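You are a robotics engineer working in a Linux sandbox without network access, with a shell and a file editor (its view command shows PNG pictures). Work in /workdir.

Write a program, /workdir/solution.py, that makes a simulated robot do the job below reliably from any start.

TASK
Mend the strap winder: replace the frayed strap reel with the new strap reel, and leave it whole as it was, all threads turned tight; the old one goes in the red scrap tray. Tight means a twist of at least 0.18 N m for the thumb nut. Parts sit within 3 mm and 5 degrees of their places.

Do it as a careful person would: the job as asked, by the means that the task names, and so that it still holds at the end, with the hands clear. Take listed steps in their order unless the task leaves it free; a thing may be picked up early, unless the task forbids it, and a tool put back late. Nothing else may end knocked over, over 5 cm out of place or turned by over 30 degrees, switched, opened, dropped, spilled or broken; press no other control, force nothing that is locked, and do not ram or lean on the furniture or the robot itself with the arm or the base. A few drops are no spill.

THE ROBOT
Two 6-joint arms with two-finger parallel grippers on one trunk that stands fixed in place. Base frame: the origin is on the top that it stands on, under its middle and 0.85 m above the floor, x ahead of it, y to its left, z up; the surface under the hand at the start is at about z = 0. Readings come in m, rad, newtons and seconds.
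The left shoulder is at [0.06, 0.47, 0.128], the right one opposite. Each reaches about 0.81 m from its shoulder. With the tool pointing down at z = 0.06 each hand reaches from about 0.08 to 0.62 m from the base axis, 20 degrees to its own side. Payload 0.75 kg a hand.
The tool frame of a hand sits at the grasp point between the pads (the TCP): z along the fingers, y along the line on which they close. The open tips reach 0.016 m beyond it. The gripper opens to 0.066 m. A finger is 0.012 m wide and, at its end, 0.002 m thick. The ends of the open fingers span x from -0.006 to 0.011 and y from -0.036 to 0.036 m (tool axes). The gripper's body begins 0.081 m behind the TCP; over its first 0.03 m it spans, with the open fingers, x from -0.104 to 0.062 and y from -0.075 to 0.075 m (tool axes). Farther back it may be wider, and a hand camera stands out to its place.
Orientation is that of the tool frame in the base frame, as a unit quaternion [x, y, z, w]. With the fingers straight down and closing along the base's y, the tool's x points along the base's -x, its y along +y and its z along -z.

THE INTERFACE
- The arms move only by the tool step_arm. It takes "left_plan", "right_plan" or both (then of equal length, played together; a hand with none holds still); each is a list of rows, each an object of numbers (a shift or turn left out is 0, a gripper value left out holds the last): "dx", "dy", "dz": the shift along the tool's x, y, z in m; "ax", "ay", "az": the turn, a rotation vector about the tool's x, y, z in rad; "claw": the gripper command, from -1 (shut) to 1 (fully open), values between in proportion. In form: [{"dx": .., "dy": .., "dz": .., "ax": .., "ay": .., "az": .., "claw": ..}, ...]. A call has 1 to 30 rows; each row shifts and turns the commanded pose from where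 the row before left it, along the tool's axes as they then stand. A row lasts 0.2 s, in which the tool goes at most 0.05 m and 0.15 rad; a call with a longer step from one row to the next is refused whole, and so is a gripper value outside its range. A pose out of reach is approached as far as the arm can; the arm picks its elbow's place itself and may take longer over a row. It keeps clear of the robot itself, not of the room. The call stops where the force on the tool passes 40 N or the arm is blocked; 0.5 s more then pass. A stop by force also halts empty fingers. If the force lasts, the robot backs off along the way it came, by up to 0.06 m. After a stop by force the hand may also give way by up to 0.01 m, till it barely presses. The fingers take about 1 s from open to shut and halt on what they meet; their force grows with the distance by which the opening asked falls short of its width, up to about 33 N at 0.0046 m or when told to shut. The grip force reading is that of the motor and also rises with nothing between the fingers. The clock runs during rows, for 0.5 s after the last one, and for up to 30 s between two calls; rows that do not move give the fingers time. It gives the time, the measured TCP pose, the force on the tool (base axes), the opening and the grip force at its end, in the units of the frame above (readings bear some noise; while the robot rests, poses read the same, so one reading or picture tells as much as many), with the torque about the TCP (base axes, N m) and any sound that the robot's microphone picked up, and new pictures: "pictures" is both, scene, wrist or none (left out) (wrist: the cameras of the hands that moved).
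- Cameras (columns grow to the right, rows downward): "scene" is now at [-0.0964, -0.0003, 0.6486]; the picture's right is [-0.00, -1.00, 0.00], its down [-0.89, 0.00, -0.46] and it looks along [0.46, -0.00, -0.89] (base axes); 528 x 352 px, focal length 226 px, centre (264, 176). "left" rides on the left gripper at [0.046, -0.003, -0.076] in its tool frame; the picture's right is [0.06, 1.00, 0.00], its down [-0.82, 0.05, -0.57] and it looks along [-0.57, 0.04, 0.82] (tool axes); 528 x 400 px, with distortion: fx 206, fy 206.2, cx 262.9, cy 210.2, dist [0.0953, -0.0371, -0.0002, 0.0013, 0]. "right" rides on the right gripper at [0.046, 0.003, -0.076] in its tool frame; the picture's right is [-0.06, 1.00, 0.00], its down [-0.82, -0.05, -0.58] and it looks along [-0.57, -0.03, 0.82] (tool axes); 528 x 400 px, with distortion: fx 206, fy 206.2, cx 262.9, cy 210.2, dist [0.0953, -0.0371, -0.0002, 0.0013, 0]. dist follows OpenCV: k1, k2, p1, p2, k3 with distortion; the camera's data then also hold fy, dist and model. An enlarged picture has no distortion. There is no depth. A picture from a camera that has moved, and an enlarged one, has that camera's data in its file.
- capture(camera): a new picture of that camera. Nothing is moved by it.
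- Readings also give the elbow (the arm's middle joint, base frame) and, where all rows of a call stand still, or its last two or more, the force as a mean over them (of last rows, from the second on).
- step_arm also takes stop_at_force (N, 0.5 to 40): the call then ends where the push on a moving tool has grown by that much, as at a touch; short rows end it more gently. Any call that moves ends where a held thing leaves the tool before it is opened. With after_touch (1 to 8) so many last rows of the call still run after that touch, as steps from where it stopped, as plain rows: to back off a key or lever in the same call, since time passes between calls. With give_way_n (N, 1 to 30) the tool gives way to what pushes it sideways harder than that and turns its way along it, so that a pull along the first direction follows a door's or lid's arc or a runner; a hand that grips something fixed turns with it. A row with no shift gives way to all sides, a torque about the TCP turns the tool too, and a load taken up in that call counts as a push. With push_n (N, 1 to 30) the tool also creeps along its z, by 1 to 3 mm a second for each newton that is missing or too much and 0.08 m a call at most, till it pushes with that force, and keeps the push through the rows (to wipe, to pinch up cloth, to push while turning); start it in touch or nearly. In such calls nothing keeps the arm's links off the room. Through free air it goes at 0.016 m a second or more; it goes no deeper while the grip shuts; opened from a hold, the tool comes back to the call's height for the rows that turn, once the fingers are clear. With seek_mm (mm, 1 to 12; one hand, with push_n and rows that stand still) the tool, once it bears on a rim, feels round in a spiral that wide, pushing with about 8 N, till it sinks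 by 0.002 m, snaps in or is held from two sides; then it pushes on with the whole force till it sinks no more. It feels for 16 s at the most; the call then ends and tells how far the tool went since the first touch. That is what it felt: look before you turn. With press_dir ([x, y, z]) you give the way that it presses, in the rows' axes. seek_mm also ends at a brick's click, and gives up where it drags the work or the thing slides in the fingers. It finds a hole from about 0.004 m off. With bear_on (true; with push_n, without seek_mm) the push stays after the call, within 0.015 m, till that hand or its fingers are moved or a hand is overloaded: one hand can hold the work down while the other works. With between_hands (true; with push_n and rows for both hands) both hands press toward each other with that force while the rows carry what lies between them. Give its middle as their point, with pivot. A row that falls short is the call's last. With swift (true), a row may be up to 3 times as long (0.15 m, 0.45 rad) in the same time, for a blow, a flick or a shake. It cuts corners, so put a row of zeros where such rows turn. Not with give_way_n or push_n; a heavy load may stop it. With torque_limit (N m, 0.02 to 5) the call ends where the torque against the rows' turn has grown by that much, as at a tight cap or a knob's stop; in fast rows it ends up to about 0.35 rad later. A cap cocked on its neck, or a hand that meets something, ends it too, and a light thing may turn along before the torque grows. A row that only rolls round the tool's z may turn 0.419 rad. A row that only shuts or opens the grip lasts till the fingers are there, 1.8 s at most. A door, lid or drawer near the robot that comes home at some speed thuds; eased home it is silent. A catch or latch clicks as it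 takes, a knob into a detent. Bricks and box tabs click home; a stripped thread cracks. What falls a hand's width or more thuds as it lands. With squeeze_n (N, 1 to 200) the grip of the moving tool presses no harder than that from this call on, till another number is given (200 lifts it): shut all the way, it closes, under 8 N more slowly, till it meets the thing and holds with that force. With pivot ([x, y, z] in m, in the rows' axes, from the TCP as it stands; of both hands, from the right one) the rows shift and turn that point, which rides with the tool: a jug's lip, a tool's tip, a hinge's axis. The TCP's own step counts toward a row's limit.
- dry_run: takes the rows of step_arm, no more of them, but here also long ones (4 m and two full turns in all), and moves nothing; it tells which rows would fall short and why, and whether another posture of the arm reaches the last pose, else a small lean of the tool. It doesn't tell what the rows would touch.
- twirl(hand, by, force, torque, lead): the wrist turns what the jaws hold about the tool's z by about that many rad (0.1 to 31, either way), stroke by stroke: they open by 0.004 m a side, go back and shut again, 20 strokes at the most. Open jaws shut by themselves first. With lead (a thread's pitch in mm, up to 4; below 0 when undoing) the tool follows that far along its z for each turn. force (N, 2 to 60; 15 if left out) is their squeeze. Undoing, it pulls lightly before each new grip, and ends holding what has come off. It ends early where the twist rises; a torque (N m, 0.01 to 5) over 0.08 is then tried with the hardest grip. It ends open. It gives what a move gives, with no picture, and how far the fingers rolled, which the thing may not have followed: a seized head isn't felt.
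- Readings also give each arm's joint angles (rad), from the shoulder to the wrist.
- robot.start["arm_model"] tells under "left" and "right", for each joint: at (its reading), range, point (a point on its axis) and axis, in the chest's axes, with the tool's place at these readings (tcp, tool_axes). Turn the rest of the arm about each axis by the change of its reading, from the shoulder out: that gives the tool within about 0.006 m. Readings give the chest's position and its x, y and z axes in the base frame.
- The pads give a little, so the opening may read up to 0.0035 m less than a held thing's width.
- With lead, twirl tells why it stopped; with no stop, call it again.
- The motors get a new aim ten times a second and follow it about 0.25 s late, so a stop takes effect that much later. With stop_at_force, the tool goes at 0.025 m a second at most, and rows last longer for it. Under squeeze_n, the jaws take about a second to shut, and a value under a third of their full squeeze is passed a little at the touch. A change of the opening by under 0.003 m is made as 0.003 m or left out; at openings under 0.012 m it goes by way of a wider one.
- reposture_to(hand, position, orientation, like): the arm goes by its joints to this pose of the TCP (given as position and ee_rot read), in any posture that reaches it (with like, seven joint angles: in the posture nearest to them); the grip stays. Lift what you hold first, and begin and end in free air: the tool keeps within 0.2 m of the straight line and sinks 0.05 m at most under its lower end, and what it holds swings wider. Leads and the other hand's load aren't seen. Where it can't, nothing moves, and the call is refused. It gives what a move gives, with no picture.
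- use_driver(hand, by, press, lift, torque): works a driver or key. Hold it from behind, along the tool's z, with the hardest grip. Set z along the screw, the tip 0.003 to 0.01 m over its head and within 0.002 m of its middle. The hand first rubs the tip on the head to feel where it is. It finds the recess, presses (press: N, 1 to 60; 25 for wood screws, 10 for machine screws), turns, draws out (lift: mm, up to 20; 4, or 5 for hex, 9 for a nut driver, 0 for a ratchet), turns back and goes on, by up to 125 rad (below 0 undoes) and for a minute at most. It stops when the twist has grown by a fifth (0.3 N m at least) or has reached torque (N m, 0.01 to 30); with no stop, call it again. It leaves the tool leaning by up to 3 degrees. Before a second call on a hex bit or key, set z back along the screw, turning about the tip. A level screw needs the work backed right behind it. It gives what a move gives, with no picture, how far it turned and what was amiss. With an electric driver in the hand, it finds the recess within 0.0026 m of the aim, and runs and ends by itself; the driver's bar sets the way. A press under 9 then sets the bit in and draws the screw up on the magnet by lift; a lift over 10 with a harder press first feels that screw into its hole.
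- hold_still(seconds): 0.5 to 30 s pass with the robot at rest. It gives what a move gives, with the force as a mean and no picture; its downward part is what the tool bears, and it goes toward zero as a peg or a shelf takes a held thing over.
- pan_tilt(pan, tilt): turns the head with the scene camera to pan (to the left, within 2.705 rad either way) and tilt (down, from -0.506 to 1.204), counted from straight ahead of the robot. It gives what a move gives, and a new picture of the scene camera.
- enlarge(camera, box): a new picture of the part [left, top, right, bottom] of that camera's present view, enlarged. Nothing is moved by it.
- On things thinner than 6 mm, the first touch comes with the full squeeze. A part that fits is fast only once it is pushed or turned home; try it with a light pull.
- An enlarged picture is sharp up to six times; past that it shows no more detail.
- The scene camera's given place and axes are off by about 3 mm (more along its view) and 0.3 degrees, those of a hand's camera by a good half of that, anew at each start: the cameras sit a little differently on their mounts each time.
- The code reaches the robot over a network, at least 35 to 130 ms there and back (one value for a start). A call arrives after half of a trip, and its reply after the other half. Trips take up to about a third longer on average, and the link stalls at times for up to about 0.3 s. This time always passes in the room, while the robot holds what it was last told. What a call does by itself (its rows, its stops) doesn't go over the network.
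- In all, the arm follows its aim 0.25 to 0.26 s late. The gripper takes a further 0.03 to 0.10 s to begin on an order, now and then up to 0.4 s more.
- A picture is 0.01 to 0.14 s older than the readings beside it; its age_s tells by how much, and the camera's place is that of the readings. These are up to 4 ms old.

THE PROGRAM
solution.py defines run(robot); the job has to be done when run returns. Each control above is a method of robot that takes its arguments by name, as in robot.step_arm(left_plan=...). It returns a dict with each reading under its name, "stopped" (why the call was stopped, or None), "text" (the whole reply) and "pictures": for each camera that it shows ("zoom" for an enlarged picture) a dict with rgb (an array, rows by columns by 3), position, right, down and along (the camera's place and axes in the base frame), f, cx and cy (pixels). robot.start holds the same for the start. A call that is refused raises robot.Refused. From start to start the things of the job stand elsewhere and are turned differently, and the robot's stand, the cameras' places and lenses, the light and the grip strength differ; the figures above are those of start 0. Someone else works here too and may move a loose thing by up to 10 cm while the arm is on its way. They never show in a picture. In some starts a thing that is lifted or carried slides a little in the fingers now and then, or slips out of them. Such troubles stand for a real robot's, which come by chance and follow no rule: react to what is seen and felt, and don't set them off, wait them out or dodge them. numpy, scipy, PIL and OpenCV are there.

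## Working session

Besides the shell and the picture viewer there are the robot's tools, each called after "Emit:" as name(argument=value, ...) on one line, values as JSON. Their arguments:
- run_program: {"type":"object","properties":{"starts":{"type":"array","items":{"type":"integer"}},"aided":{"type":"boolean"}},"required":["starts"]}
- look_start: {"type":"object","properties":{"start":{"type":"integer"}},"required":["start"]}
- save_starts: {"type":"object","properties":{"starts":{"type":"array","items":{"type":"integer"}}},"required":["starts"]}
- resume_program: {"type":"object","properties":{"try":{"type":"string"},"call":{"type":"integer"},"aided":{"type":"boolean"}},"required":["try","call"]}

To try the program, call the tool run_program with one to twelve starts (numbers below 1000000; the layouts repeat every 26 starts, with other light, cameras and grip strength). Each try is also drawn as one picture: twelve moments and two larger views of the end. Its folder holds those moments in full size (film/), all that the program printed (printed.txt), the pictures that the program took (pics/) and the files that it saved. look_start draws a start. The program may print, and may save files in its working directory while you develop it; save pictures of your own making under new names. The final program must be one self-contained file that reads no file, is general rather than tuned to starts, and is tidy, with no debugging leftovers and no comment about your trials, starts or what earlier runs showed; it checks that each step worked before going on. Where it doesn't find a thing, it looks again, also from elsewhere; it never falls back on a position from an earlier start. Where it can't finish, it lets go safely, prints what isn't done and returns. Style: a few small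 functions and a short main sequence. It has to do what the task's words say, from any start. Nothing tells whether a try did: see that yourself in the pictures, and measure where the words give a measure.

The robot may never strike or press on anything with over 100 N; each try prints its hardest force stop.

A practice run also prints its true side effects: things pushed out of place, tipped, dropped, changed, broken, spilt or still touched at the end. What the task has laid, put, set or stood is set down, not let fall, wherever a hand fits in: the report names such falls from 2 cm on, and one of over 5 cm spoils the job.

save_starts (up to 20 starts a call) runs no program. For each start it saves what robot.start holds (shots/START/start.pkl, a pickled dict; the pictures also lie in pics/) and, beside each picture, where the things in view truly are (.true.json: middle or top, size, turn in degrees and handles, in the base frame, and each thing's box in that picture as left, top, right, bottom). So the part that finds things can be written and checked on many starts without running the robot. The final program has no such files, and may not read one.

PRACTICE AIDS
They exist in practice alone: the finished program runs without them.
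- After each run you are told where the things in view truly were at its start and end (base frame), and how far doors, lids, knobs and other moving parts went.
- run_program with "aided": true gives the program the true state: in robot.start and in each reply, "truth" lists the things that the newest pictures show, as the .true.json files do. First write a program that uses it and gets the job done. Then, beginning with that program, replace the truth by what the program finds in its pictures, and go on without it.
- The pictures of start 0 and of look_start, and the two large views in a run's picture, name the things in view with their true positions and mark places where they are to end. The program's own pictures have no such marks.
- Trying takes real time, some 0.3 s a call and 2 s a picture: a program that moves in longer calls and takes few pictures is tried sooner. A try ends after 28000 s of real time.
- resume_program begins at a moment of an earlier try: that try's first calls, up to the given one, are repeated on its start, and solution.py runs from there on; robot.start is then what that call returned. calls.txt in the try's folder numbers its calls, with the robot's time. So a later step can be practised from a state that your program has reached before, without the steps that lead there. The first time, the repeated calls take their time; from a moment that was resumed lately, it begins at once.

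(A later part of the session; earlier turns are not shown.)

```bash
cd /workdir && cat src/0head.py src/1vision.py
```

```text
"""Mends the strap winder: takes off nut and cover, swaps the reel, and closes it tight again.

Things are found by matching their known outlines in the pictures. The same match against the
winder tells how far each hand truly is from where its motors read it.
"""
from itertools import product

import cv2
import numpy as np
from scipy.ndimage import gaussian_filter, map_coordinates
from scipy.optimize import least_squares
from scipy.spatial.transform import Rotation

UP = np.array([0.0, 0.0, 1.0])
DOWN = np.diag([-1.0, 1.0, -1.0])      # tool axes with the fingers straight down


class Trouble(Exception):
    """A step that could not be done."""


class Slipped(Trouble):
    """The fingers have lost what they held."""


class OutOfReach(Trouble):
    """A part lies too far from the hand that needs it."""


def turn(vector):
    return Rotation.from_rotvec(vector).as_matrix()


def rotvec(matrix):
    return Rotation.from_matrix(matrix).as_rotvec()


def yawed(angle):
    return turn(UP * angle)


def level(axes):
    return yawed(np.arctan2(axes[1, 0] - axes[0, 1], axes[0, 0] + axes[1, 1]))


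def at_height(point, z):
    return np.array([point[0], point[1], z])


def flat_distance(a, b):
    return float(np.hypot(a[0] - b[0], a[1] - b[1]))


# ---------------------------------------------------------------- seeing

GREY = np.array([1.0, 1.0, 1.0]) / 3
RED = np.array([0.6, -0.6, 0.0])


class Outline:
    """Edge points with their tangents.

    sign: +1 brighter outside, -1 darker outside, 0 either; wall: the height of a side of the
    same colour below the edge, whose foot is what shows when that side faces the camera.
    """

    def __init__(self, points, tangents, sign, wall=0.0, tint=GREY):
        self.points, self.tangents, self.tint = points, tangents, tint
        self.signs, self.walls = sign + np.zeros(len(points)), wall + np.zeros(len(points))

    def __add__(self, other):
        return Outline(np.vstack([self.points, other.points]), np.vstack([self.tangents, other.tangents]),
                       np.r_[self.signs, other.signs], np.r_[self.walls, other.walls], self.tint)

    def seen_from(self, eye, most=1000):
        facing = ((eye - self.points) * np.cross(self.tangents, UP)).sum(1) > 0
        some = slice(None, None, 1 + len(self.points) // most)
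        points = self.points - np.outer(self.walls * facing, UP)
        return Outline(points[some], self.tangents[some], self.signs[some], tint=self.tint)


class Body:
    """A convex body; its outline is the hull of its corners as the eye sees them."""

    tint = GREY

    def __init__(self, points):
        self.points = points

    def seen_from(self, eye, most=None):
        rays = (self.points - eye) @ Rotation.align_vectors([-eye], [UP])[0].as_matrix()
        hull = self.points[cv2.convexHull(np.float32(rays[:, :2] / rays[:, 2:]), returnPoints=False).ravel()]
        return lines(np.stack([hull, np.roll(hull, -1, 0)], 1).reshape(-1, 3), 4, 0)


def ring(radius, z, count, sign, wall=0.0, lobes=0, ripple=0.0):
    angles = (np.arange(count)[:, None] + 0.5) * 2 * np.pi / count
    out = np.c_[np.cos(angles), np.sin(angles), np.zeros(count)]
    tangents = np.cross(UP, out) - out * np.sin(lobes * angles) * lobes * ripple / radius
    return Outline(out * (radius + ripple * np.cos(lobes * angles)) + UP * z, tangents, sign, wall)


def lines(ends, count, *style):
    """Straight edges between pairs of ends; the outside lies to the right of each, as the camera sees it."""
    starts, stops = ends[::2], ends[1::2]
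    points = np.linspace(starts, stops, count, axis=1).reshape(-1, 3)
    return Outline(points, np.repeat((stops - starts) / np.linalg.norm(stops - starts, axis=1)[:, None], count, 0), *style)


def frame(x, y, corner, middle, count, *style):
    """The straight sides of a rectangle with half sizes x and y and rounded corners."""
    half = np.array([(x, corner - y, 0), (x, y - corner, 0), (x - corner, y, 0), (corner - x, y, 0)])
    return lines(np.vstack([half, -half]) + middle, count, *style)


class View:
    """A picture and the camera that took it."""

    def __init__(self, picture):
        self.rgb = picture['rgb'].astype(np.float32)
        self.position = np.array(picture['position'], float)
        self.axes = Rotation.from_matrix(np.c_[picture['right'], picture['down'], picture['along']]).as_matrix()
        self.focal = np.array([picture['f'], picture.get('fy', picture['f'])])
        self.centre = np.array([picture['cx'], picture['cy']]) - 0.5
        self.dist = np.array(picture.get('dist', np.zeros(5)), float)
        self.clear = np.zeros(self.rgb.shape[:2], np.uint8)
        self.clear[3:-3, 3:-3] = 1
        self.smooth = gaussian_filter(self.rgb, (0.7, 0.7, 0))

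    def project(self, points):
        local = (points - self.position) @ self.axes
        depth = np.maximum(local[..., 2], 1e-3)
        x, y = local[..., 0] / depth, local[..., 1] / depth
        r2 = np.minimum(x * x + y * y, 2.6)
        k1, k2, p1, p2 = self.dist[:4]
        gain = 1 + k1 * r2 + k2 * r2 * r2
        return np.stack([x * gain + 2 * p1 * x * y + p2 * (r2 + 2 * x * x),
                         y * gain + p1 * (r2 + 2 * y * y) + 2 * p2 * x * y], -1) * self.focal + self.centre

    def pixels_per_metre(self, point):
        return self.focal[0] / max((point - self.position) @ self.axes[:, 2], 0.05)

    def hide(self, points):
        """Leaves out what lies behind the body with these corners."""
        hull = [cv2.convexHull(np.clip(self.project(points), -5000, 5000).astype(np.int32))]
        cv2.fillPoly(self.clear, hull, 0)
        cv2.polylines(self.clear, hull, True, 0, int(self.focal[0] / 30))

    def sample(self, image, pixels):
        column = np.clip(pixels[..., 0] + 0.5, 0, image.shape[1] - 1).astype(int)
        row = np.clip(pixels[..., 1] + 0.5, 0, image.shape[0] - 1).astype(int)
        return image[row, column]

    def trace(self, outline, position, axes):
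        """Pixels of an outline and their outward normals; position may hold many candidates."""
        points = position[..., None, :] + outline.points @ axes.T
        pixels = self.project(points)
        along = self.project(points + 1e-3 * outline.tangents @ axes.T) - pixels
        along /= np.linalg.norm(along, axis=-1, keepdims=True) + 1e-9
        return pixels, along[..., ::-1] * [-1, 1]

    def edge_field(self, blur, tint):
        """For each pixel the direction of its edge, signed and unsigned, near length 1 where it is distinct."""
        down, right = np.gradient(gaussian_filter(np.log(self.rgb + 20), (blur, blur, 0)) * blur, axis=(0, 1))
        signed = np.stack([right @ tint, down @ tint], -1)
        unsigned = np.stack([(right ** 2 - down ** 2).mean(2), (2 * right * down).mean(2)], -1)
        size = np.linalg.norm(signed, axis=-1, keepdims=True) + 1e-9
        power = (right ** 2 + down ** 2).mean(2, keepdims=True) + 1e-12
        field = np.dstack([signed / size * np.tanh(size / 0.08), unsigned / power * np.tanh(np.sqrt(power) / 0.05)])
        return field * self.clear[..., None]

    def edges(self, outline, pixels, normals, reach):
        """Offset along each normal to the likeliest edge, and that edge's contrast."""
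        steps = np.arange(-reach - 1, reach + 1.01, 0.5)
        spots = pixels[:, None] + steps[:, None] * normals[:, None]
        profile = np.stack([map_coordinates(self.smooth[..., c], [spots[..., 1], spots[..., 0]], order=1, mode='nearest')
                            for c in range(3)], -1)
        slope = profile[:, 2:] - profile[:, :-2]
        signs = outline.signs[:, None]
        slope = np.where(signs == 0, np.sqrt((slope ** 2).mean(2)), signs * (slope @ outline.tint))
        low, mid, high, steps = slope[:, :-2], slope[:, 1:-1], slope[:, 2:], steps[2:-2]
        contrast = np.where((mid >= low) & (mid > high), mid, 0) / (profile[:, 2:-2].mean(2) + 20)
        best = np.argmax(np.sqrt(np.maximum(contrast, 0)) * np.exp(-(steps / reach) ** 2 / 2), axis=1)
        low, mid, high, contrast = (a[np.arange(len(best)), best] for a in (low, mid, high, contrast))
        return steps[best] + 0.25 * (low - high) / np.minimum(low - 2 * mid + high, -1e-6), contrast


class Match:
    """A fitted pose; quality is the share of the visible outline that lies on edges."""

    def __init__(self, position, axes, quality, seen):
        self.position, self.axes, self.quality, self.seen = position, axes, quality, seen

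    @property
    def merit(self):
        return self.quality * min(1.0, self.seen / 0.6)

    def __bool__(self):
        return bool(self.quality > 0.65 and self.seen > 0.25)


def refine(view, outline, position, axes, shift, tilt, yaw, reach):
    """Fits a pose to the edges within reach (m); shift, tilt and yaw are how far it may well be off."""
    outline = outline.seen_from((view.position - position) @ axes)
    spread = np.r_[shift, tilt, tilt, yaw] + 1e-7
    pose = lambda x: (position + x[:3] * spread[:3], axes @ turn(x[3:] * spread[3:]))
    scale = view.pixels_per_metre(position)
    slop = max(1.0, 0.0007 * scale)
    x = np.zeros(6)
    for pixel_reach in np.geomspace(max(reach * scale, 3 * slop), 2 * slop, 5):
        pixels, normals = view.trace(outline, *pose(x))
        offset, contrast = view.edges(outline, pixels, normals, pixel_reach)
        seen = view.sample(view.clear, pixels) > 0
        weight = seen * np.clip(contrast / 0.04, 0, 1)
        found = pixels + offset[:, None] * normals

        def errors(x):
            place, rot = pose(x)
            return ((view.project(place + outline.points @ rot.T) - found) * normals).sum(1)

        bound = pixel_reach / 4
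        x = least_squares(lambda x: np.r_[errors(x) * weight, 0.5 * x], x, loss='cauchy', f_scale=bound, max_nfev=15).x
    fits = seen & (contrast > 0.02) & (np.abs(errors(x)) < slop)
    return Match(*pose(x), fits.sum() / max(seen.sum(), 1), seen.mean())


def candidates(view, outline, positions, turns, step, count):
    """The best few distinct poses out of a grid of positions, step apart, and a list of turns."""
    field = view.edge_field(max(1.0, 0.5 * step * view.pixels_per_metre(positions.mean(0))), outline.tint)
    scores = np.zeros((len(turns), len(positions)))
    for k, axes in enumerate(turns):
        seen = outline.seen_from((view.position - positions.mean(0)) @ axes, most=70)
        for first in range(0, len(positions), 4000):
            pixels, normals = view.trace(seen, positions[first:first + 4000], axes)
            edge, nx, ny = view.sample(field, pixels), normals[..., 0], normals[..., 1]
            scores[k, first:first + 4000] = np.where(
                seen.signs == 0, edge[..., 2] * (nx * nx - ny * ny) + edge[..., 3] * 2 * nx * ny,
                seen.signs * (edge[..., 0] * nx + edge[..., 1] * ny)).mean(1)
    best = []
    for _ in range(count):
        k, i = np.unravel_index(scores.argmax(), scores.shape)
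        best.append((positions[i], turns[k]))
        scores[:, np.linalg.norm(positions - positions[i], axis=1) < 2.5 * step] = -1
    return best


def grid(centre, spans, step):
    ticks = [np.arange(-int(span / step), int(span / step) + 1) * step for span in spans]
    return centre + np.stack(np.meshgrid(*ticks), -1).reshape(-1, 3)


def search(view, outline, position, axes, spans, step, yaws=(0.0,), tilt=0.0, count=4):
    """The best match within spans (m) of a position and tilt (rad) of the axes, near one of the yaws."""
    leans = [lean for lean in grid(np.zeros(3), (tilt, tilt, 0.0), 0.2) if np.linalg.norm(lean) <= tilt]
    turns = [turn(lean) @ axes @ yawed(yaw) for lean in leans for yaw in yaws]
    poses = candidates(view, outline, grid(position, spans, step), turns, step, count)
    spread = np.minimum(spans, 0.005), min(tilt, 0.1), 0.1 if len(yaws) > 1 else 0.0
    return max((refine(view, outline, *pose, *spread, 1.2 * step) for pose in poses), key=lambda match: match.merit)
```

```bash
cd /workdir && cat src/1wshapes.py src/2arm.py
```

```text
# ---------------------------------------------------------------- the things and their shapes (m)

BOARD_TOP = 0.009
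BOARD = np.array([[-0.163, -0.309], [0.103, 0.271]])    # its corners, from the winder's stud
STUD_TIP, TRAY_FLOOR = 0.0715, 0.004                    # above the board
PITCH, THREAD = 0.00125, 0.007                          # the nut's rise in one turn, and in all

BORE = ring(0.0056, 0.036, 14, 1)
NEW_REEL = ring(0.045, 0.022, 72, -1, 0.022) + ring(0.016, 0.036, 28, 1, 0.014) + BORE
OLD_REEL = ring(0.045, 0.022, 72, 0, 0.022) + ring(0.016, 0.036, 28, 0, 0.014) + BORE
NUT = ring(0.01615, 0.018, 72, 0, 0.016, lobes=12, ripple=0.00055) + ring(0.0045, 0.018, 20, 1)
OVERTURNED_NUT = (ring(0.01615, 0.015, 72, 0, 0.015, lobes=12, ripple=0.00055) + ring(0.0045, 0.018, 20, 1)
                  + ring(0.008, 0.018, 28, 0))
LYING_NUT = Body(np.vstack([ring(0.0164, z, 16, 0).points[:, ::-1] + UP * 0.016 for z in (-0.0075, 0.0075)]))
COVER = frame(0.056, 0.075, 0.008, (0, -0.019, 0.010), 24, -1) + ring(0.0057, 0.022, 12, 1)
CLOSED_CASE = frame(0.056, 0.075, 0.008, (0, -0.019, 0.046), 24, -1)
OPEN_CASE = (frame(0.056, 0.075, 0.008, (0, -0.019, 0.042), 20, -1)
             + frame(0.052, 0.071, 0.005, (0, -0.019, 0.042), 20, 1))
TRAY = frame(0.0625, 0.07, 0.012, (0, 0, 0.022), 20, -1, 0.022, RED)

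# In the tool's frame: the edges of an open fingertip, and the bulk of a finger that is shut.
TIP = np.array([(0.0113, 0.0436, 0.0), (0.0089, 0.035, 0.0144), (0.0077, 0.033, 0.016),
                (0.0006, 0.033, 0.016), (-0.0018, 0.033, 0.0136), (-0.0053, 0.033, -0.008)])
FINGERTIPS = lines(np.vstack([TIP, TIP[::-1] * [1, -1, 1]]), 10, 1)
FINGER = np.array([(0.0087, 0, 0.016), (0.0119, 0.013, -0.004), (0.021, 0.03, -0.03), (0.021, 0.12, -0.03),
                   (-0.012, 0.12, -0.068), (-0.012, 0, -0.068), (-0.0079, 0, -0.024), (-0.0014, 0, 0.016)])


class Posture:
    """One way in which a thing may lie.

    yaws: the turns (degrees) to try in a match; keyed: whether its turn matters; grip: the height
    of its handle's middle; bonus: what is added to the merit of its matches.
    """

    def __init__(self, outline, yaws=(0,), keyed=False, grip=0.0, bonus=0.0):
        self.outline, self.yaws, self.keyed, self.grip, self.bonus = outline, np.radians(yaws), keyed, grip, bonus

    def search(self, view, position, axes, spans, step, tilt, wide=False):
        yaws = np.union1d(self.yaws, np.radians(range(-30, 31, 10))) if wide and self.keyed else self.yaws
        match = search(view, self.outline, position, axes, spans, step, yaws, tilt, 8 if wide else 4)
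        match.quality += self.bonus
        return match


class Thing:
    """A thing of the job; its origin is at its foot, on its bore.

    room: half its footprint, with what the fingers need; middle: y of that footprint's middle;
    width: its width between the fingers; seat: the height of its foot over the board when it is
    fitted; slant: how far it may lie tilted after a fall.
    """

    def __init__(self, name, postures, room, middle=0.0, width=0.0, seat=0.0, slant=0.0):
        self.name, self.postures, self.room, self.middle = name, postures, np.array(room), middle
        self.width, self.seat, self.slant = width, seat, slant
        self.posture, self.position, self.axes, self.lost = postures[0], None, np.eye(3), False

    def seek(self, view, position, axes, *how, **options):
        """Looks for it in all its postures and takes over the best; tells whether it was seen."""
        matches = {posture: posture.search(view, position, axes, *how, **options) for posture in self.postures}
        posture, match = max(matches.items(), key=lambda item: item[1].merit)
        if match:
            self.posture, self.position, self.lost = posture, match.position, False
            self.axes = match.axes if self.slant else level(match.axes)
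        return bool(match)

    def facing(self, heading, axes):
        """Its axes when seen with these; of a round thing's only the tilt counts, so it takes this heading."""
        return axes if self.posture.keyed else turn(np.cross(heading[:, 2], axes[:, 2])) @ heading

    def bulk(self, position, axes):
        edge = self.posture.outline.points
        return position + np.vstack([edge, edge * [1, 1, 0]]) @ axes.T


# ---------------------------------------------------------------- moving

JOINTS = [0, 1, 3, 4, 5, 6]            # the readings also list a joint that never moves
SLACK = np.array([0.0042, 0.010, 0.007, 0.0015, 0.002, 0.004])   # rad by which friction holds each joint back
LEAST = np.array([0.002, 0.010, 0.004, 0.0, 0.0, 0.0])           # smaller steps are left to the wrist
UPPER_ARM = np.array([1.0, 1.0, 1.0, 0.0, 0.0, 0.0])
ROW_KEYS = ('dx', 'dy', 'dz', 'ax', 'ay', 'az')
WIDE_OPEN = 0.066


class Chain:
    """The joints of one arm."""

    def __init__(self, start, side):
        model, chest = start['arm_model'][side], np.array(start['chest position'])
        self.rest, self.limits, self.axes = (np.array(model[key])[JOINTS] for key in ('at', 'range', 'axis'))
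        self.limits[2, 0] = 0.26       # keep the elbow bent
        self.points = np.array(model['point'])[JOINTS] + chest
        self.tcp = np.array(model['tcp']) + chest
        self.tool = Rotation.from_matrix(np.transpose(model['tool_axes'])).as_matrix()

    def forward(self, angles):
        """Tool position, tool axes and Jacobian."""
        rot, shift, axes, points = np.eye(3), np.zeros(3), [], []
        for axis, point, step in zip(self.axes, self.points, turn(self.axes * (angles - self.rest)[:, None])):
            axes.append(rot @ axis)
            points.append(rot @ point + shift)
            shift = shift + rot @ (point - step @ point)
            rot = rot @ step
        tcp = rot @ self.tcp + shift
        return tcp, rot @ self.tool, np.vstack([np.cross(axes, tcp - np.array(points)).T, np.transpose(axes)])

    def solve(self, position, axes, angles, still):
        """Joint angles near the given ones for a tool pose, and its miss; where it must, the tool leans."""
        weights = np.repeat([1.0, 0.03], 3)

        def errors(q):
            tcp, rot, _ = self.forward(q)
            return np.r_[np.r_[tcp - position, rotvec(rot @ axes.T)] * weights, 30 * still * (q - angles)]

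        fit = least_squares(errors, np.clip(angles, *self.limits.T),
                            lambda q: np.vstack([self.forward(q)[2] * weights[:, None], 30 * np.diag(still)]),
                            self.limits.T, 'dogbox', gtol=1e-10, max_nfev=20)
        return fit.x, np.linalg.norm(fit.fun)

    def path(self, angles, shift, twist, count, still=np.zeros(6)):
        """Joint angles along a straight move, without the joints that it hardly needs."""
        tcp, rot, _ = self.forward(angles)
        path = [angles]
        for share in np.arange(1, count + 1) / count:
            reached, miss = self.solve(tcp + shift * share, turn(twist * share) @ rot, path[-1], still)
            if miss > 0.006 and not still.any():
                raise Trouble('a place is out of reach')
            path.append(reached)
        idle = np.abs(np.array(path) - angles).max(0) < LEAST
        return self.path(angles, shift, twist, count, 1.0 * idle) if idle.any() and not still.any() else path[1:]

    def rows(self, path):
        poses = [self.forward(angles)[:2] for angles in path]
        return [dict(zip(ROW_KEYS, np.r_[r0.T @ (p1 - p0), rotvec(r0.T @ r1)].tolist()))
                for (p0, r0), (p1, r1) in zip(poses, poses[1:])]


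class Hand:
    """One arm. Its poses are true ones: the readings plus the error last seen by its camera."""

    def __init__(self, robot, side):
        self.robot, self.side = robot, side
        self.chain = Chain(robot.start, side)
        self.offset, self.skew, self.mount = np.zeros(3), np.eye(3), np.zeros(3)
        self.load, self.load_shift, self.load_turn = None, np.zeros(3), DOWN
        self.take(robot.start)
        self.aim = self.angles.copy()

    def take(self, reply):
        self.read_position = np.array(reply[self.side + '_position'])
        self.read_axes = Rotation.from_quat(reply[self.side + '_ee_rot']).as_matrix()
        self.angles = np.array(reply[self.side + '_joint angles'])[JOINTS]
        self.gap, self.stopped = reply[self.side + '_finger_gap'], reply.get('stopped')
        self.twist = float(reply[self.side + '_moment'][2])

    @property
    def position(self):
        return self.read_position + self.offset

    @property
    def axes(self):
        return self.skew @ self.read_axes

    @property
    def load_pose(self):
        return self.position + self.axes @ self.load_shift, self.axes @ self.load_turn

    def step(self, rows, **options):
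        self.take(self.robot.step_arm(**{self.side + '_plan': rows}, **options))
        if self.load and self.gap < self.load.width - 0.005:
            part, self.load = self.load, None
            (part.position, part.axes), part.lost = self.load_pose, True
            raise Slipped(f'the {part.name} slipped out of the fingers')

    def move(self, position, axes, pace=0.025, still=np.zeros(6)):
        """Goes along a straight line, with each joint's aim led ahead by what its friction takes."""
        shift, twist = position - self.position, rotvec(axes @ self.axes.T)
        roll = twist @ self.chain.forward(self.angles)[2][3:, 5]
        if abs(roll) > 2 and abs(self.angles[5] + roll) > 2.9:
            twist *= 1 - 2 * np.pi / np.linalg.norm(twist)      # the wrist has to go the long way round
        count = int(np.clip(max(np.linalg.norm(shift) / pace, np.linalg.norm(twist) / 0.1), 1, 29) + 0.99)
        before = stuck = self.angles
        lead, aims = self.aim - before, [self.aim]
        for angles in self.chain.path(before, shift, self.skew.T @ twist, count, still):
            moving = np.abs(angles - stuck) > 0.0007
            lead = np.where(moving, SLACK * np.sign(angles - stuck), np.clip(lead, -SLACK, SLACK))
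            stuck = np.where(moving, angles, stuck)
            aims.append(angles + lead)
        try:
            self.step(self.chain.rows(aims) + [{}])
        finally:
            sliding = np.abs(self.angles - before) > SLACK / 2 + 0.002
            self.aim = self.angles + np.where(sliding, lead, np.clip(aims[-1] - self.angles, -SLACK, SLACK))
        if self.stopped:
            raise Trouble(f'the {self.side} hand met something on its way')

    def touch(self, radius=0.0):
        """Creeps down until something bears the tool; the wrist may jiggle it round a circle meanwhile."""
        lead, phase = self.aim - self.angles, np.linspace(0, 2 * np.pi, 11)
        sideways = np.linalg.inv(self.chain.forward(self.angles)[2][:2, 3:5])
        circle = np.zeros((13, 6))
        circle[1:-1, 3:] = np.c_[np.c_[np.cos(phase), np.sin(phase)] @ sideways.T, 10 * np.sin(2 * phase)]
        self.step(self.chain.rows(self.angles + radius * circle), push_n=3, press_dir=(-self.read_axes[2]).tolist())
        self.aim = self.angles + lead

    def nudge(self, miss):
        """Shifts the tool sideways; over a few millimetres by the wrist alone, which has little friction."""
        miss = at_height(miss, 0.0)
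        self.move(self.position + 0.85 * miss, self.axes, still=UPPER_ARM * (np.linalg.norm(miss) < 0.003))

    def settle(self, position, axes):
        """Corrects the tool until it is at this pose; tells whether it got there."""
        for attempt in range(5):
            miss = position - self.position
            if attempt and miss[2] < -0.009:
                break
            if not -0.0025 < miss[2] < 0.0035 or np.linalg.norm(rotvec(axes @ self.axes.T)) > 0.035:
                self.move(position, axes, 0.006)
            elif flat_distance(position, self.position) > 0.0018:
                self.nudge(miss)
        return np.linalg.norm(position - self.position) < 0.0055

    def reach(self, positions):
        return np.linalg.norm((positions - self.chain.points[0])[..., :2], axis=-1)

    def hold(self, part, position, axes):
        self.load, self.load_shift, self.load_turn = part, self.axes.T @ (position - self.position), self.axes.T @ axes

    def carrying(self, position, axes):
        """The tool's pose that brings the load to this pose."""
        tool = axes @ self.load_turn.T
        return position - tool @ self.load_shift, tool

    def roll(self, angle, pace=0.41, **options):
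        count = int(abs(angle) / pace) + 1
        self.step([{'az': float(angle / count)}] * count, **options)
        self.aim[5] = self.angles[5]

    def open(self, gap=WIDE_OPEN):
        self.load = None
        self.step([{'claw': min(2 * gap / WIDE_OPEN - 1, 1.0)}])

    def shut(self, squeeze=200):
        self.step([{'claw': -1.0}], squeeze_n=squeeze)

    def picture(self):
        return self.robot.capture(camera=self.side)['pictures'][self.side]

    def view(self, picture, hide_load=True):
        """The picture from where the camera truly is, without the fingers."""
        view = View(picture)
        view.position = self.position + self.skew @ (view.position - self.read_position) + self.axes @ self.mount
        view.axes = self.skew @ view.axes
        for side in (1, -1):
            view.hide(self.position + ((FINGER + [0, self.gap / 2, 0]) * [1, side, 1]) @ self.axes.T)
        if self.load and hide_load:
            view.hide(self.load.bulk(*self.load_pose))
        return view

    def find_mount(self):
        """Tells from the open fingertips how the camera sits on its mount."""
        match = search(View(self.picture()), FINGERTIPS, self.read_position, self.read_axes, [0.005] * 3, 0.001)
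        if match:
            self.mount = self.read_axes.T @ (self.read_position - match.position)
        return bool(match)

    def correct(self, match, landmark):
        """Takes the hand's error to be what makes the match fall on the landmark."""
        change = landmark.axes @ match.axes.T
        self.offset = landmark.position + change @ (self.position - match.position) - self.read_position
        self.skew = change @ self.skew
```

```bash
cd /workdir && cat src/3job.py
```

```text
# ---------------------------------------------------------------- the bench

TRAVEL = 0.137                  # height of the TCP on its way, where a load clears the stud
WORK_AREA = np.array([0.32, -0.1, BOARD_TOP]), (0.2, 0.42, 0.0)
NEARBY = (0.13, 0.13, 0.0)      # how far a thing may have been moved
JIGGLES = (0.0, 0.002, 0.003, 0.004, 0.002)    # circles that a part feels round where it catches
STROKE = 5.7                    # rad that the wrist rolls in a full stroke
TIGHT, SURELY_TIGHT = 0.30, 0.24    # N m that the nut is to get, and the least that counts; 0.18 is asked


class Bench:
    """The robot and what it knows of the things."""

    def __init__(self, robot):
        self.robot, self.left, self.right = robot, Hand(robot, 'left'), Hand(robot, 'right')
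        askew, lobes, reel = (0, -4, 4), (0, -10, 10), dict(room=(0.047, 0.047), width=0.031, seat=0.004, slant=0.42)
        self.winder = Thing('winder', [Posture(CLOSED_CASE, askew, True)], (0.07, 0.089), -0.019)
        self.tray = Thing('scrap tray', [Posture(TRAY, askew, True)], (0.063, 0.07))
        self.cover = Thing('cover', [Posture(COVER, askew, True, 0.0165)], (0.056, 0.075), -0.019, 0.043, 0.036, 0.42)
        self.old_reel = Thing('frayed reel', [Posture(OLD_REEL, grip=0.028)], **reel)
        self.new_reel = Thing('new reel', [Posture(NEW_REEL, grip=0.028)], **reel)
        self.nut = Thing('thumb nut', [Posture(NUT, lobes, False, 0.009), Posture(OVERTURNED_NUT, lobes, False, 0.009, 0.08),
                                       Posture(LYING_NUT, range(-90, 90, 15), True, 0.016, -0.15)],
                         (0.025, 0.05), width=0.0325, seat=0.058)
        self.overview = None

    def seat(self, part):
        return self.winder.position + UP * part.seat

    def on_winder(self, part):
        return flat_distance(part.position, self.winder.position) < 0.01

    def heading(self, hand, position):
        """The yaw that keeps the gripper's long side away from what stands around the board."""
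        if hand is self.left:
            return self.winder.axes @ yawed(np.pi)
        near_end = ((position - self.winder.position) @ self.winder.axes)[1] < BOARD[0, 1] + 0.045
        return self.winder.axes @ yawed(np.pi / 2 if near_end else 0.0)


def rise(hand):
    position, axes = at_height(hand.position, TRAVEL), level(hand.axes @ DOWN) @ DOWN
    for _ in range(3):
        if hand.position[2] < TRAVEL - 0.006:
            hand.move(position, axes, 0.012)


def travel(hand, position, axes, height=TRAVEL):
    rise(hand)
    hand.move(at_height(position, height), axes)


def rest(bench, hand):
    position = np.array([0.2, 0.35 if hand is bench.left else -0.35, 0.25])
    if flat_distance(hand.position, position) > 0.03:
        travel(hand, position, yawed(np.pi if hand is bench.left else 0.0) @ DOWN, position[2])


# ---------------------------------------------------------------- finding

def scene_view(bench, centre, spans):
    corners = bench.overview.project(centre + (np.array(spans) + 0.07) * np.array(list(product((-1, 1), (-1, 1), (0, 1)))))
    size = bench.overview.rgb.shape[1::-1]
    box = np.clip([corners.min(0), corners.max(0)], 0, size).astype(int).ravel().tolist()
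    return View(bench.robot.enlarge(camera='scene', box=box)['pictures']['zoom'])


def lookouts(bench, hand, centre, spans):
    """Views of a region: from the head, again with the hands out of the way, then from a hand."""
    yield scene_view(bench, centre, spans)
    rest(bench, bench.left)
    rest(bench, bench.right)
    yield scene_view(bench, centre, spans)
    for aside in (0.0, -0.08, 0.08):
        travel(hand, np.array([0.3, (0.2 if hand is bench.left else -0.2) + aside]), DOWN, 0.3)
        yield hand.view(hand.picture())


def without_reels(bench, thing, view):
    """Leaves out the other loose reels, which might be mistaken for the thing."""
    for reel in (bench.old_reel, bench.new_reel):
        if reel is not thing and reel.position is not None and not bench.on_winder(reel):
            view.hide(reel.bulk(reel.position, reel.axes))
    return view


def find(bench, hand, thing):
    """Finds a thing that lies flat: near where it was, else anywhere."""
    regions = [WORK_AREA] if thing.position is None else [(at_height(thing.position, BOARD_TOP), NEARBY), WORK_AREA]
    for centre, spans in regions:
        for view in lookouts(bench, hand, centre, spans):
            step = 0.008 if thing.room[0] > 0.05 else 0.004
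            if thing.seek(without_reels(bench, thing, view), centre, level(thing.axes), spans, step, 0.0, wide=True):
                return
    raise Trouble(f'the {thing.name} was not found')


def find_fallen(bench, hand, part):
    """Looks down for a part at any height and tilt, before it is looked for farther off."""
    hand.open()
    travel(hand, part.position, bench.heading(hand, part.position) @ DOWN, 0.2)
    view, centre = without_reels(bench, part, hand.view(hand.picture())), at_height(part.position, 0.04)
    if not part.seek(view, centre, level(part.axes), (0.05, 0.05, 0.04), 0.005, part.slant, wide=True):
        find(bench, hand, part)


def align(hand, landmark, picture, span=0.005):
    """Corrects the hand by where its camera sees the landmark."""
    match = landmark.posture.search(hand.view(picture), landmark.position, landmark.axes, (span, span, span / 2), span / 4, 2 * span)
    if match:
        hand.correct(match, landmark)
    return bool(match)


def sight(bench, hand, thing, span):
    """Looks for a thing within span of where it is thought to be."""
    picture = hand.picture()
    if hand is bench.right and thing is not bench.cover and flat_distance(hand.position, bench.winder.position) < 0.02:
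        align(hand, bench.winder, picture)
    return thing.seek(hand.view(picture), thing.position, thing.axes, (span, span, min(span, 0.011)), 0.0025, 0.02)


def inspect(hand, picture):
    """Sees how the load sits in the fingers."""
    position, axes = hand.load_pose
    match = hand.load.posture.search(hand.view(picture, hide_load=False), position, axes, [0.008] * 3, 0.002, 0.03)
    if match:
        hand.hold(hand.load, match.position, hand.load.facing(axes, match.axes))
    return bool(match)


def calibrate(bench, hand):
    """Brings a hand over its landmark and learns its error there."""
    landmark = bench.winder if hand is bench.right else bench.tray
    for height in (0.16, 0.18, 0.17):
        axes = bench.heading(hand, landmark.position) @ DOWN
        travel(hand, landmark.position - [0.01, 0, 0], axes, height)
        if align(hand, landmark, hand.picture(), 0.03):
            travel(hand, landmark.position, axes)
            if align(hand, landmark, hand.picture(), 0.008):
                return
        find(bench, hand, landmark)
    raise Trouble(f'the {hand.side} hand did not see the {landmark.name}')


def survey(bench):
    for hand in (bench.left, bench.right):
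        mounted = hand.find_mount()
        rest(bench, hand)
        if not mounted:
            hand.find_mount()
    bench.overview = View(bench.robot.pan_tilt(pan=0.0, tilt=1.05)['pictures']['scene'])
    for hand, thing in ((bench.right, bench.winder), (bench.right, bench.new_reel), (bench.left, bench.tray)):
        find(bench, hand, thing)
    for part in (bench.nut, bench.cover, bench.old_reel):
        part.position, part.axes = bench.seat(part), bench.winder.axes
    calibrate(bench, bench.right)


# ---------------------------------------------------------------- where to put parts aside

def free_spot(bench, part, taken, hands):
    """The free place nearest the winder that the hands reach, fairly on the board or well off it."""
    winder = bench.winder
    local = grid(np.zeros(3), (0.26, 0.26, 0.0), 0.005)
    spots = winder.position + local @ winder.axes.T
    cost = np.linalg.norm(local, axis=1)
    for thing, position in taken:
        apart = np.abs((spots - position) @ winder.axes + [0, part.middle - thing.middle, 0])[:, :2]
        cost += 50 * np.maximum(0.012 - (apart - part.room - thing.room).max(1), 0)
    for hand in hands:
        reach = hand.reach(spots)
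        cost += 20 * np.maximum(np.maximum(0.24 - reach, reach - 0.55), 0) + 2 * np.maximum(reach - 0.49, 0)
    middle = local[:, :2] + [0, part.middle]
    on_board = np.minimum(middle - BOARD[0], BOARD[1] - middle).min(1) > 0.022
    off_board = middle[:, 0] + part.room[0] + 0.01 < BOARD[0, 0]
    best = np.argmin(np.where(on_board | off_board, cost, np.inf))
    return at_height(spots[best], BOARD_TOP if on_board[best] else 0.0)


def parking_spot(bench, hand, shared):
    """A place for the load that leaves room for the parts that have yet to come off."""
    parts, both = [bench.new_reel, bench.old_reel, bench.cover, bench.nut], [bench.right, bench.left]
    to_come = [part for part in parts[1:parts.index(hand.load)] if bench.on_winder(part)]
    taken = [(thing, thing.position) for thing in [bench.winder, bench.tray] + parts if thing not in to_come + [hand.load]]
    for part in to_come:
        taken.append((part, free_spot(bench, part, taken, both if part is bench.old_reel else [hand])))
    return free_spot(bench, hand.load, taken, both if shared else [hand])


# ---------------------------------------------------------------- handling

def grip_position(part, axes):
    """Where the TCP goes: the handle is taken near the fingertips, in the middle of the pads."""
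    return part.position + part.axes[:, 2] * part.posture.grip - axes @ [0.0025, 0.0, 0.012]


def look_closely(bench, hand, part, axes):
    hand.move(grip_position(part, axes) - 0.024 * axes[:, 2], axes, 0.015)
    return sight(bench, hand, part, 0.008)


def grasp(bench, hand, part, heading, lean=0.0):
    """Takes a part that lies just below the hand; tells whether the fingers hold it."""
    def tool():
        return part.facing(heading, part.axes) @ turn([0.0, lean, 0.0]) @ DOWN

    hand.open(part.width + 0.022)
    if look_closely(bench, hand, part, tool()) and hand.settle(grip_position(part, tool()), tool()):
        hand.shut()
        if abs(hand.gap - part.width) < 0.003:
            hand.hold(part, part.position, part.facing(heading, part.axes))
            return True
        hand.open(part.width + 0.022)
    return False


def pick(bench, hand, part):
    for _ in range(5):
        if part.lost:
            find_fallen(bench, hand, part)
        if hand.reach(part.position) > 0.6:
            raise OutOfReach
        heading = bench.heading(hand, part.position)
        travel(hand, part.position, level(part.facing(heading, part.axes)) @ DOWN)
        part.lost = not sight(bench, hand, part, 0.035)
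        if not part.lost and grasp(bench, hand, part, heading):
            return
    raise Trouble(f'the {part.name} could not be gripped')


def carry(hand, position, axes):
    """Brings the load over a position; tells whether it was then seen in the fingers."""
    rise(hand)
    travel(hand, *hand.carrying(position, axes))
    return inspect(hand, hand.picture())


def descend(hand, position, axes):
    """Takes the load down to this pose in steady steps, unless something holds it up."""
    for _ in range(12):
        height = max(hand.load_pose[0][2] - 0.012, position[2])
        hand.move(*hand.carrying(at_height(position, height), axes), 0.003)
        if height == position[2] or hand.load_pose[0][2] > height + 0.006:
            return


def lower(hand, position, axes, jiggle=0.0):
    """Lowers the load toward this pose until something bears it; tells how far above the pose that is."""
    descend(hand, position + UP * 0.002, axes)
    hand.touch(jiggle)
    return hand.load_pose[0][2] - position[2]


def let_go(hand):
    part = hand.load
    part.position, part.axes = hand.load_pose
    hand.open(part.width + 0.02)


def set_down(hand, spot, axes):
    hand.move(*hand.carrying(spot + UP * 0.04, axes), 0.012)
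    if not any(lower(hand, spot, axes) < 0.006 for _ in range(2)):
        raise Trouble(f'something is in the way of the {hand.load.name}')
    let_go(hand)


def put_at(hand, spot, axes):
    carry(hand, spot, axes)
    set_down(hand, spot, axes)
    rise(hand)


def put_aside(bench, hand, shared=False):
    spot = parking_spot(bench, hand, shared)
    put_at(hand, spot, bench.heading(hand, spot))


def pass_on(bench, hand):
    """Lays the load where the other hand reaches it too."""
    put_aside(bench, hand, shared=True)
    rest(bench, hand)


def put_in_tray(bench, hand):
    tray, reel = bench.tray, hand.load
    carry(hand, tray.position, bench.heading(hand, tray.position))
    if not sight(bench, hand, tray, 0.02):
        find(bench, hand, tray)
        raise Trouble('the scrap tray was not where it had been')
    set_down(hand, tray.position + UP * TRAY_FLOOR, bench.heading(hand, tray.position))
    rise(hand)
    seen = sight(bench, hand, tray, 0.02) and sight(bench, hand, reel, 0.012)
    if not seen or flat_distance(reel.position, tray.position) > 0.025:
        raise Trouble(f'the {reel.name} does not lie in the scrap tray')


def slip_over_stud(bench, hand):
    """Brings the load's bore over the stud's tip, by sight and by touch."""
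    tip, axes = bench.winder.position + UP * STUD_TIP, bench.winder.axes
    for _ in range(3 if carry(hand, tip, axes) else 0):
        hand.move(*hand.carrying(tip + UP * 0.03, axes), 0.008)
        descend(hand, tip + UP * 0.006, axes)
        picture = hand.picture()
        inspect(hand, picture)
        if hand.load is bench.nut:         # the larger parts hide too much of the winder
            align(hand, bench.winder, picture)
        for _ in range(3):
            if flat_distance(hand.load_pose[0], tip) > 0.0007:
                hand.nudge(tip - hand.load_pose[0])
        for jiggle in JIGGLES:
            hand.touch(jiggle)
            if hand.load_pose[0][2] < tip[2] - 0.0035:
                break
        if hand.load_pose[0][2] < tip[2] - 0.0035 and flat_distance(hand.load_pose[0], tip) < 0.005:
            return
    name = hand.load.name
    put_aside(bench, hand)
    raise Trouble(f'the {name} did not go over the stud and needs a new grip')


def confirm_seated(bench, hand, part):
    seen = look_closely(bench, hand, part, bench.winder.axes @ DOWN)
    if not (seen and bench.on_winder(part) and part.position[2] < bench.seat(part)[2] + 0.0025):
        raise Trouble(f'the {part.name} is not on its seat')


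def fit(bench, hand):
    """Slides the load down the stud to its seat, jiggling it where it catches."""
    part = hand.load
    slip_over_stud(bench, hand)
    for jiggle in JIGGLES * 2:
        if lower(hand, bench.seat(part), bench.winder.axes, jiggle) < 0.002:
            break
    let_go(hand)
    confirm_seated(bench, hand, part)


def transfer(bench, hand, part, put):
    """Picks a part up and puts it somewhere; after a mishap it starts afresh."""
    for _ in range(6):
        try:
            if hand.load is not part:
                pick(bench, hand, part)
            return put(bench, hand)
        except OutOfReach:
            other = bench.left if hand is bench.right else bench.right
            if other.reach(part.position) > 0.6:
                break
            rest(bench, hand)
            calibrate(bench, other)
            transfer(bench, other, part, pass_on)
        except Trouble as trouble:
            print(f'Trying again: {trouble}.')
    raise Trouble(f'the {part.name} could not be put in its place')


# ---------------------------------------------------------------- the nut

def centre_on_nut(bench):
    axes = level(bench.right.axes @ DOWN) @ DOWN
    bench.right.settle(grip_position(bench.nut, axes), axes)


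def open_round_nut(bench, roll):
    """Brings the open fingers round the nut on its stud, with the wrist rolled to this angle."""
    hand = bench.right
    if flat_distance(hand.position, bench.nut.position) > 0.006:
        centre_on_nut(bench)
    hand.roll(roll - hand.angles[5])
    centre_on_nut(bench)


def grip_nut(bench, squeeze):
    hand, nut, roll = bench.right, bench.nut, bench.right.angles[5]
    for _ in range(3):
        hand.shut(squeeze)
        if abs(hand.gap - nut.width) < 0.003:
            return
        hand.open()
        calibrate(bench, hand)
        if not (sight(bench, hand, nut, 0.012) and bench.on_winder(nut)):
            break
        open_round_nut(bench, roll)
    raise Trouble('the thumb nut could not be gripped on its stud')


def stroke(bench, angle, squeeze, **options):
    """One stroke of the wrist, below 0 undoing; the nut is followed along its thread. Tells whether it was stopped."""
    hand, nut = bench.right, bench.nut
    open_round_nut(bench, -angle / 2)
    grip_nut(bench, squeeze)
    start = hand.angles[5]
    hand.roll(angle, **options)
    stopped = bool(hand.stopped)
    hand.open(nut.width + 0.018)
    seat = bench.seat(nut)[2]
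    nut.position[2] = np.clip(nut.position[2] - PITCH * (hand.angles[5] - start) / (2 * np.pi), seat, seat + THREAD)
    return stopped


def pull_off(bench):
    """Lifts the nut a little, and keeps it if the winder stays behind."""
    hand, nut = bench.right, bench.nut
    pick(bench, hand, nut)
    if bench.on_winder(nut):
        position, axes = hand.position, hand.axes
        for lift in (0.006, 0.012):
            hand.move(position + UP * lift, axes, 0.003)
        if not (align(hand, bench.winder, hand.picture()) and hand.load_pose[0][2] > bench.seat(nut)[2] + THREAD + 0.003):
            hand.move(hand.position - UP * 0.006, axes, 0.003)
            hand.open(nut.width + 0.018)


def unscrew(bench):
    """Turns the nut back until a light pull takes it off the stud."""
    hand, nut = bench.right, bench.nut
    hand.open(nut.width + 0.018)
    for strokes in (7, 2, 2, 2):
        for _ in range(0 if nut.lost else strokes):
            stroke(bench, -STROKE, 200)
        if attempt(bench, pull_off) and hand.load:
            return
    raise Trouble('the thumb nut did not come off its thread')


def feel_twist(hand):
    hand.roll(0.03)
    return hand.twist


def tighten(bench):
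    """Turns the nut on in small steps until it is tight; gives the most twist that it took."""
    hand = bench.right
    open_round_nut(bench, 0.0)
    friction = np.mean([feel_twist(hand) for _ in range(5)][1:])
    grip_nut(bench, 200)
    twists, most = [], 0.0
    while len(twists) < 25 and most < TIGHT:
        twists.append(feel_twist(hand) - friction)
        most = max(most, sum(twists[-2:]) / 2)
    hand.open(bench.nut.width + 0.018)
    return most


def tip_over(bench, hand):
    """Gives the fallen nut a quarter turn: it is taken with the fingers leaning one way, and set down the other way."""
    nut, heading = bench.nut, bench.winder.axes @ yawed(-0.55)
    spot = bench.winder.position + bench.winder.axes @ [-0.08, -0.19, 0.0]
    put_at(hand, spot, heading)
    if grasp(bench, hand, nut, heading, lean=0.44):
        tipped = heading @ turn([0.0, -1.4, 0.0])
        set_down(hand, spot + UP * 0.017 - tipped[:, 2] * nut.posture.grip, tipped)
        nut.position, nut.axes = spot, heading
        hand.move(hand.position - 0.04 * hand.axes[:, 2], hand.axes, 0.012)


def put_on_stud(bench, hand):
    nut = bench.nut
    for _ in range(6):
        if nut.posture.outline is NUT:
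            slip_over_stud(bench, hand)
            let_go(hand)
            nut.position, nut.axes = bench.seat(nut) + UP * THREAD, bench.winder.axes
            return
        tip_over(bench, hand)
        pick(bench, hand, nut)
    raise Trouble('the thumb nut could not be set upright')


def run_down(bench):
    """Spins the nut most of the way down with a light grip, then turns it slowly until it bears, then tight."""
    for _ in range(5):
        if stroke(bench, STROKE, 10, torque_limit=0.12):
            break
    for count in range(12):
        bears = stroke(bench, STROKE / 2, 200, pace=0.1, torque_limit=0.12)
        if (bears or count > 4) and tighten(bench) > SURELY_TIGHT:
            return confirm_seated(bench, bench.right, bench.nut)
    raise Trouble('the thumb nut did not get tight')


# ---------------------------------------------------------------- the job

def take_off_nut(bench):
    unscrew(bench)
    transfer(bench, bench.right, bench.nut, put_aside)


def take_off_cover(bench):
    transfer(bench, bench.right, bench.cover, put_aside)
    bench.winder.posture.outline = OPEN_CASE


def scrap_old_reel(bench):
    transfer(bench, bench.right, bench.old_reel, pass_on)
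    calibrate(bench, bench.left)
    transfer(bench, bench.left, bench.old_reel, put_in_tray)
    rest(bench, bench.left)


def fit_new_reel(bench):
    calibrate(bench, bench.right)
    transfer(bench, bench.right, bench.new_reel, fit)


def fit_cover(bench):
    transfer(bench, bench.right, bench.cover, fit)
    bench.winder.posture.outline = CLOSED_CASE


def fit_and_tighten_nut(bench):
    for _ in range(3):
        transfer(bench, bench.right, bench.nut, put_on_stud)
        if attempt(bench, run_down):
            return
        if sight(bench, bench.right, bench.nut, 0.012) and bench.on_winder(bench.nut):
            unscrew(bench)
    raise Trouble('the thumb nut did not get tight on its seat')


def withdraw(bench, hand):
    """Sets down whatever the hand still holds, and takes it clear."""
    if hand.load:
        attempt(bench, transfer, hand, hand.load, put_aside)
    hand.open(max(hand.gap, 0.05))
    rest(bench, hand)


def attempt(bench, step, *more):
    try:
        step(bench, *more)
    except (Trouble, bench.robot.Refused) as trouble:
        print(f'Stopped: {trouble}.')
        return False
    return True


def run(robot):
    bench = Bench(robot)
    steps = [survey, take_off_nut, take_off_cover, scrap_old_reel, fit_new_reel, fit_cover, fit_and_tighten_nut]
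    while steps and attempt(bench, steps[0]):
        steps.pop(0)
    for hand in (bench.right, bench.left):
        attempt(bench, withdraw, hand)
    print('Not done: ' + ', '.join(step.__name__.replace('_', ' ') for step in steps) if steps else 'The winder is mended.')
```

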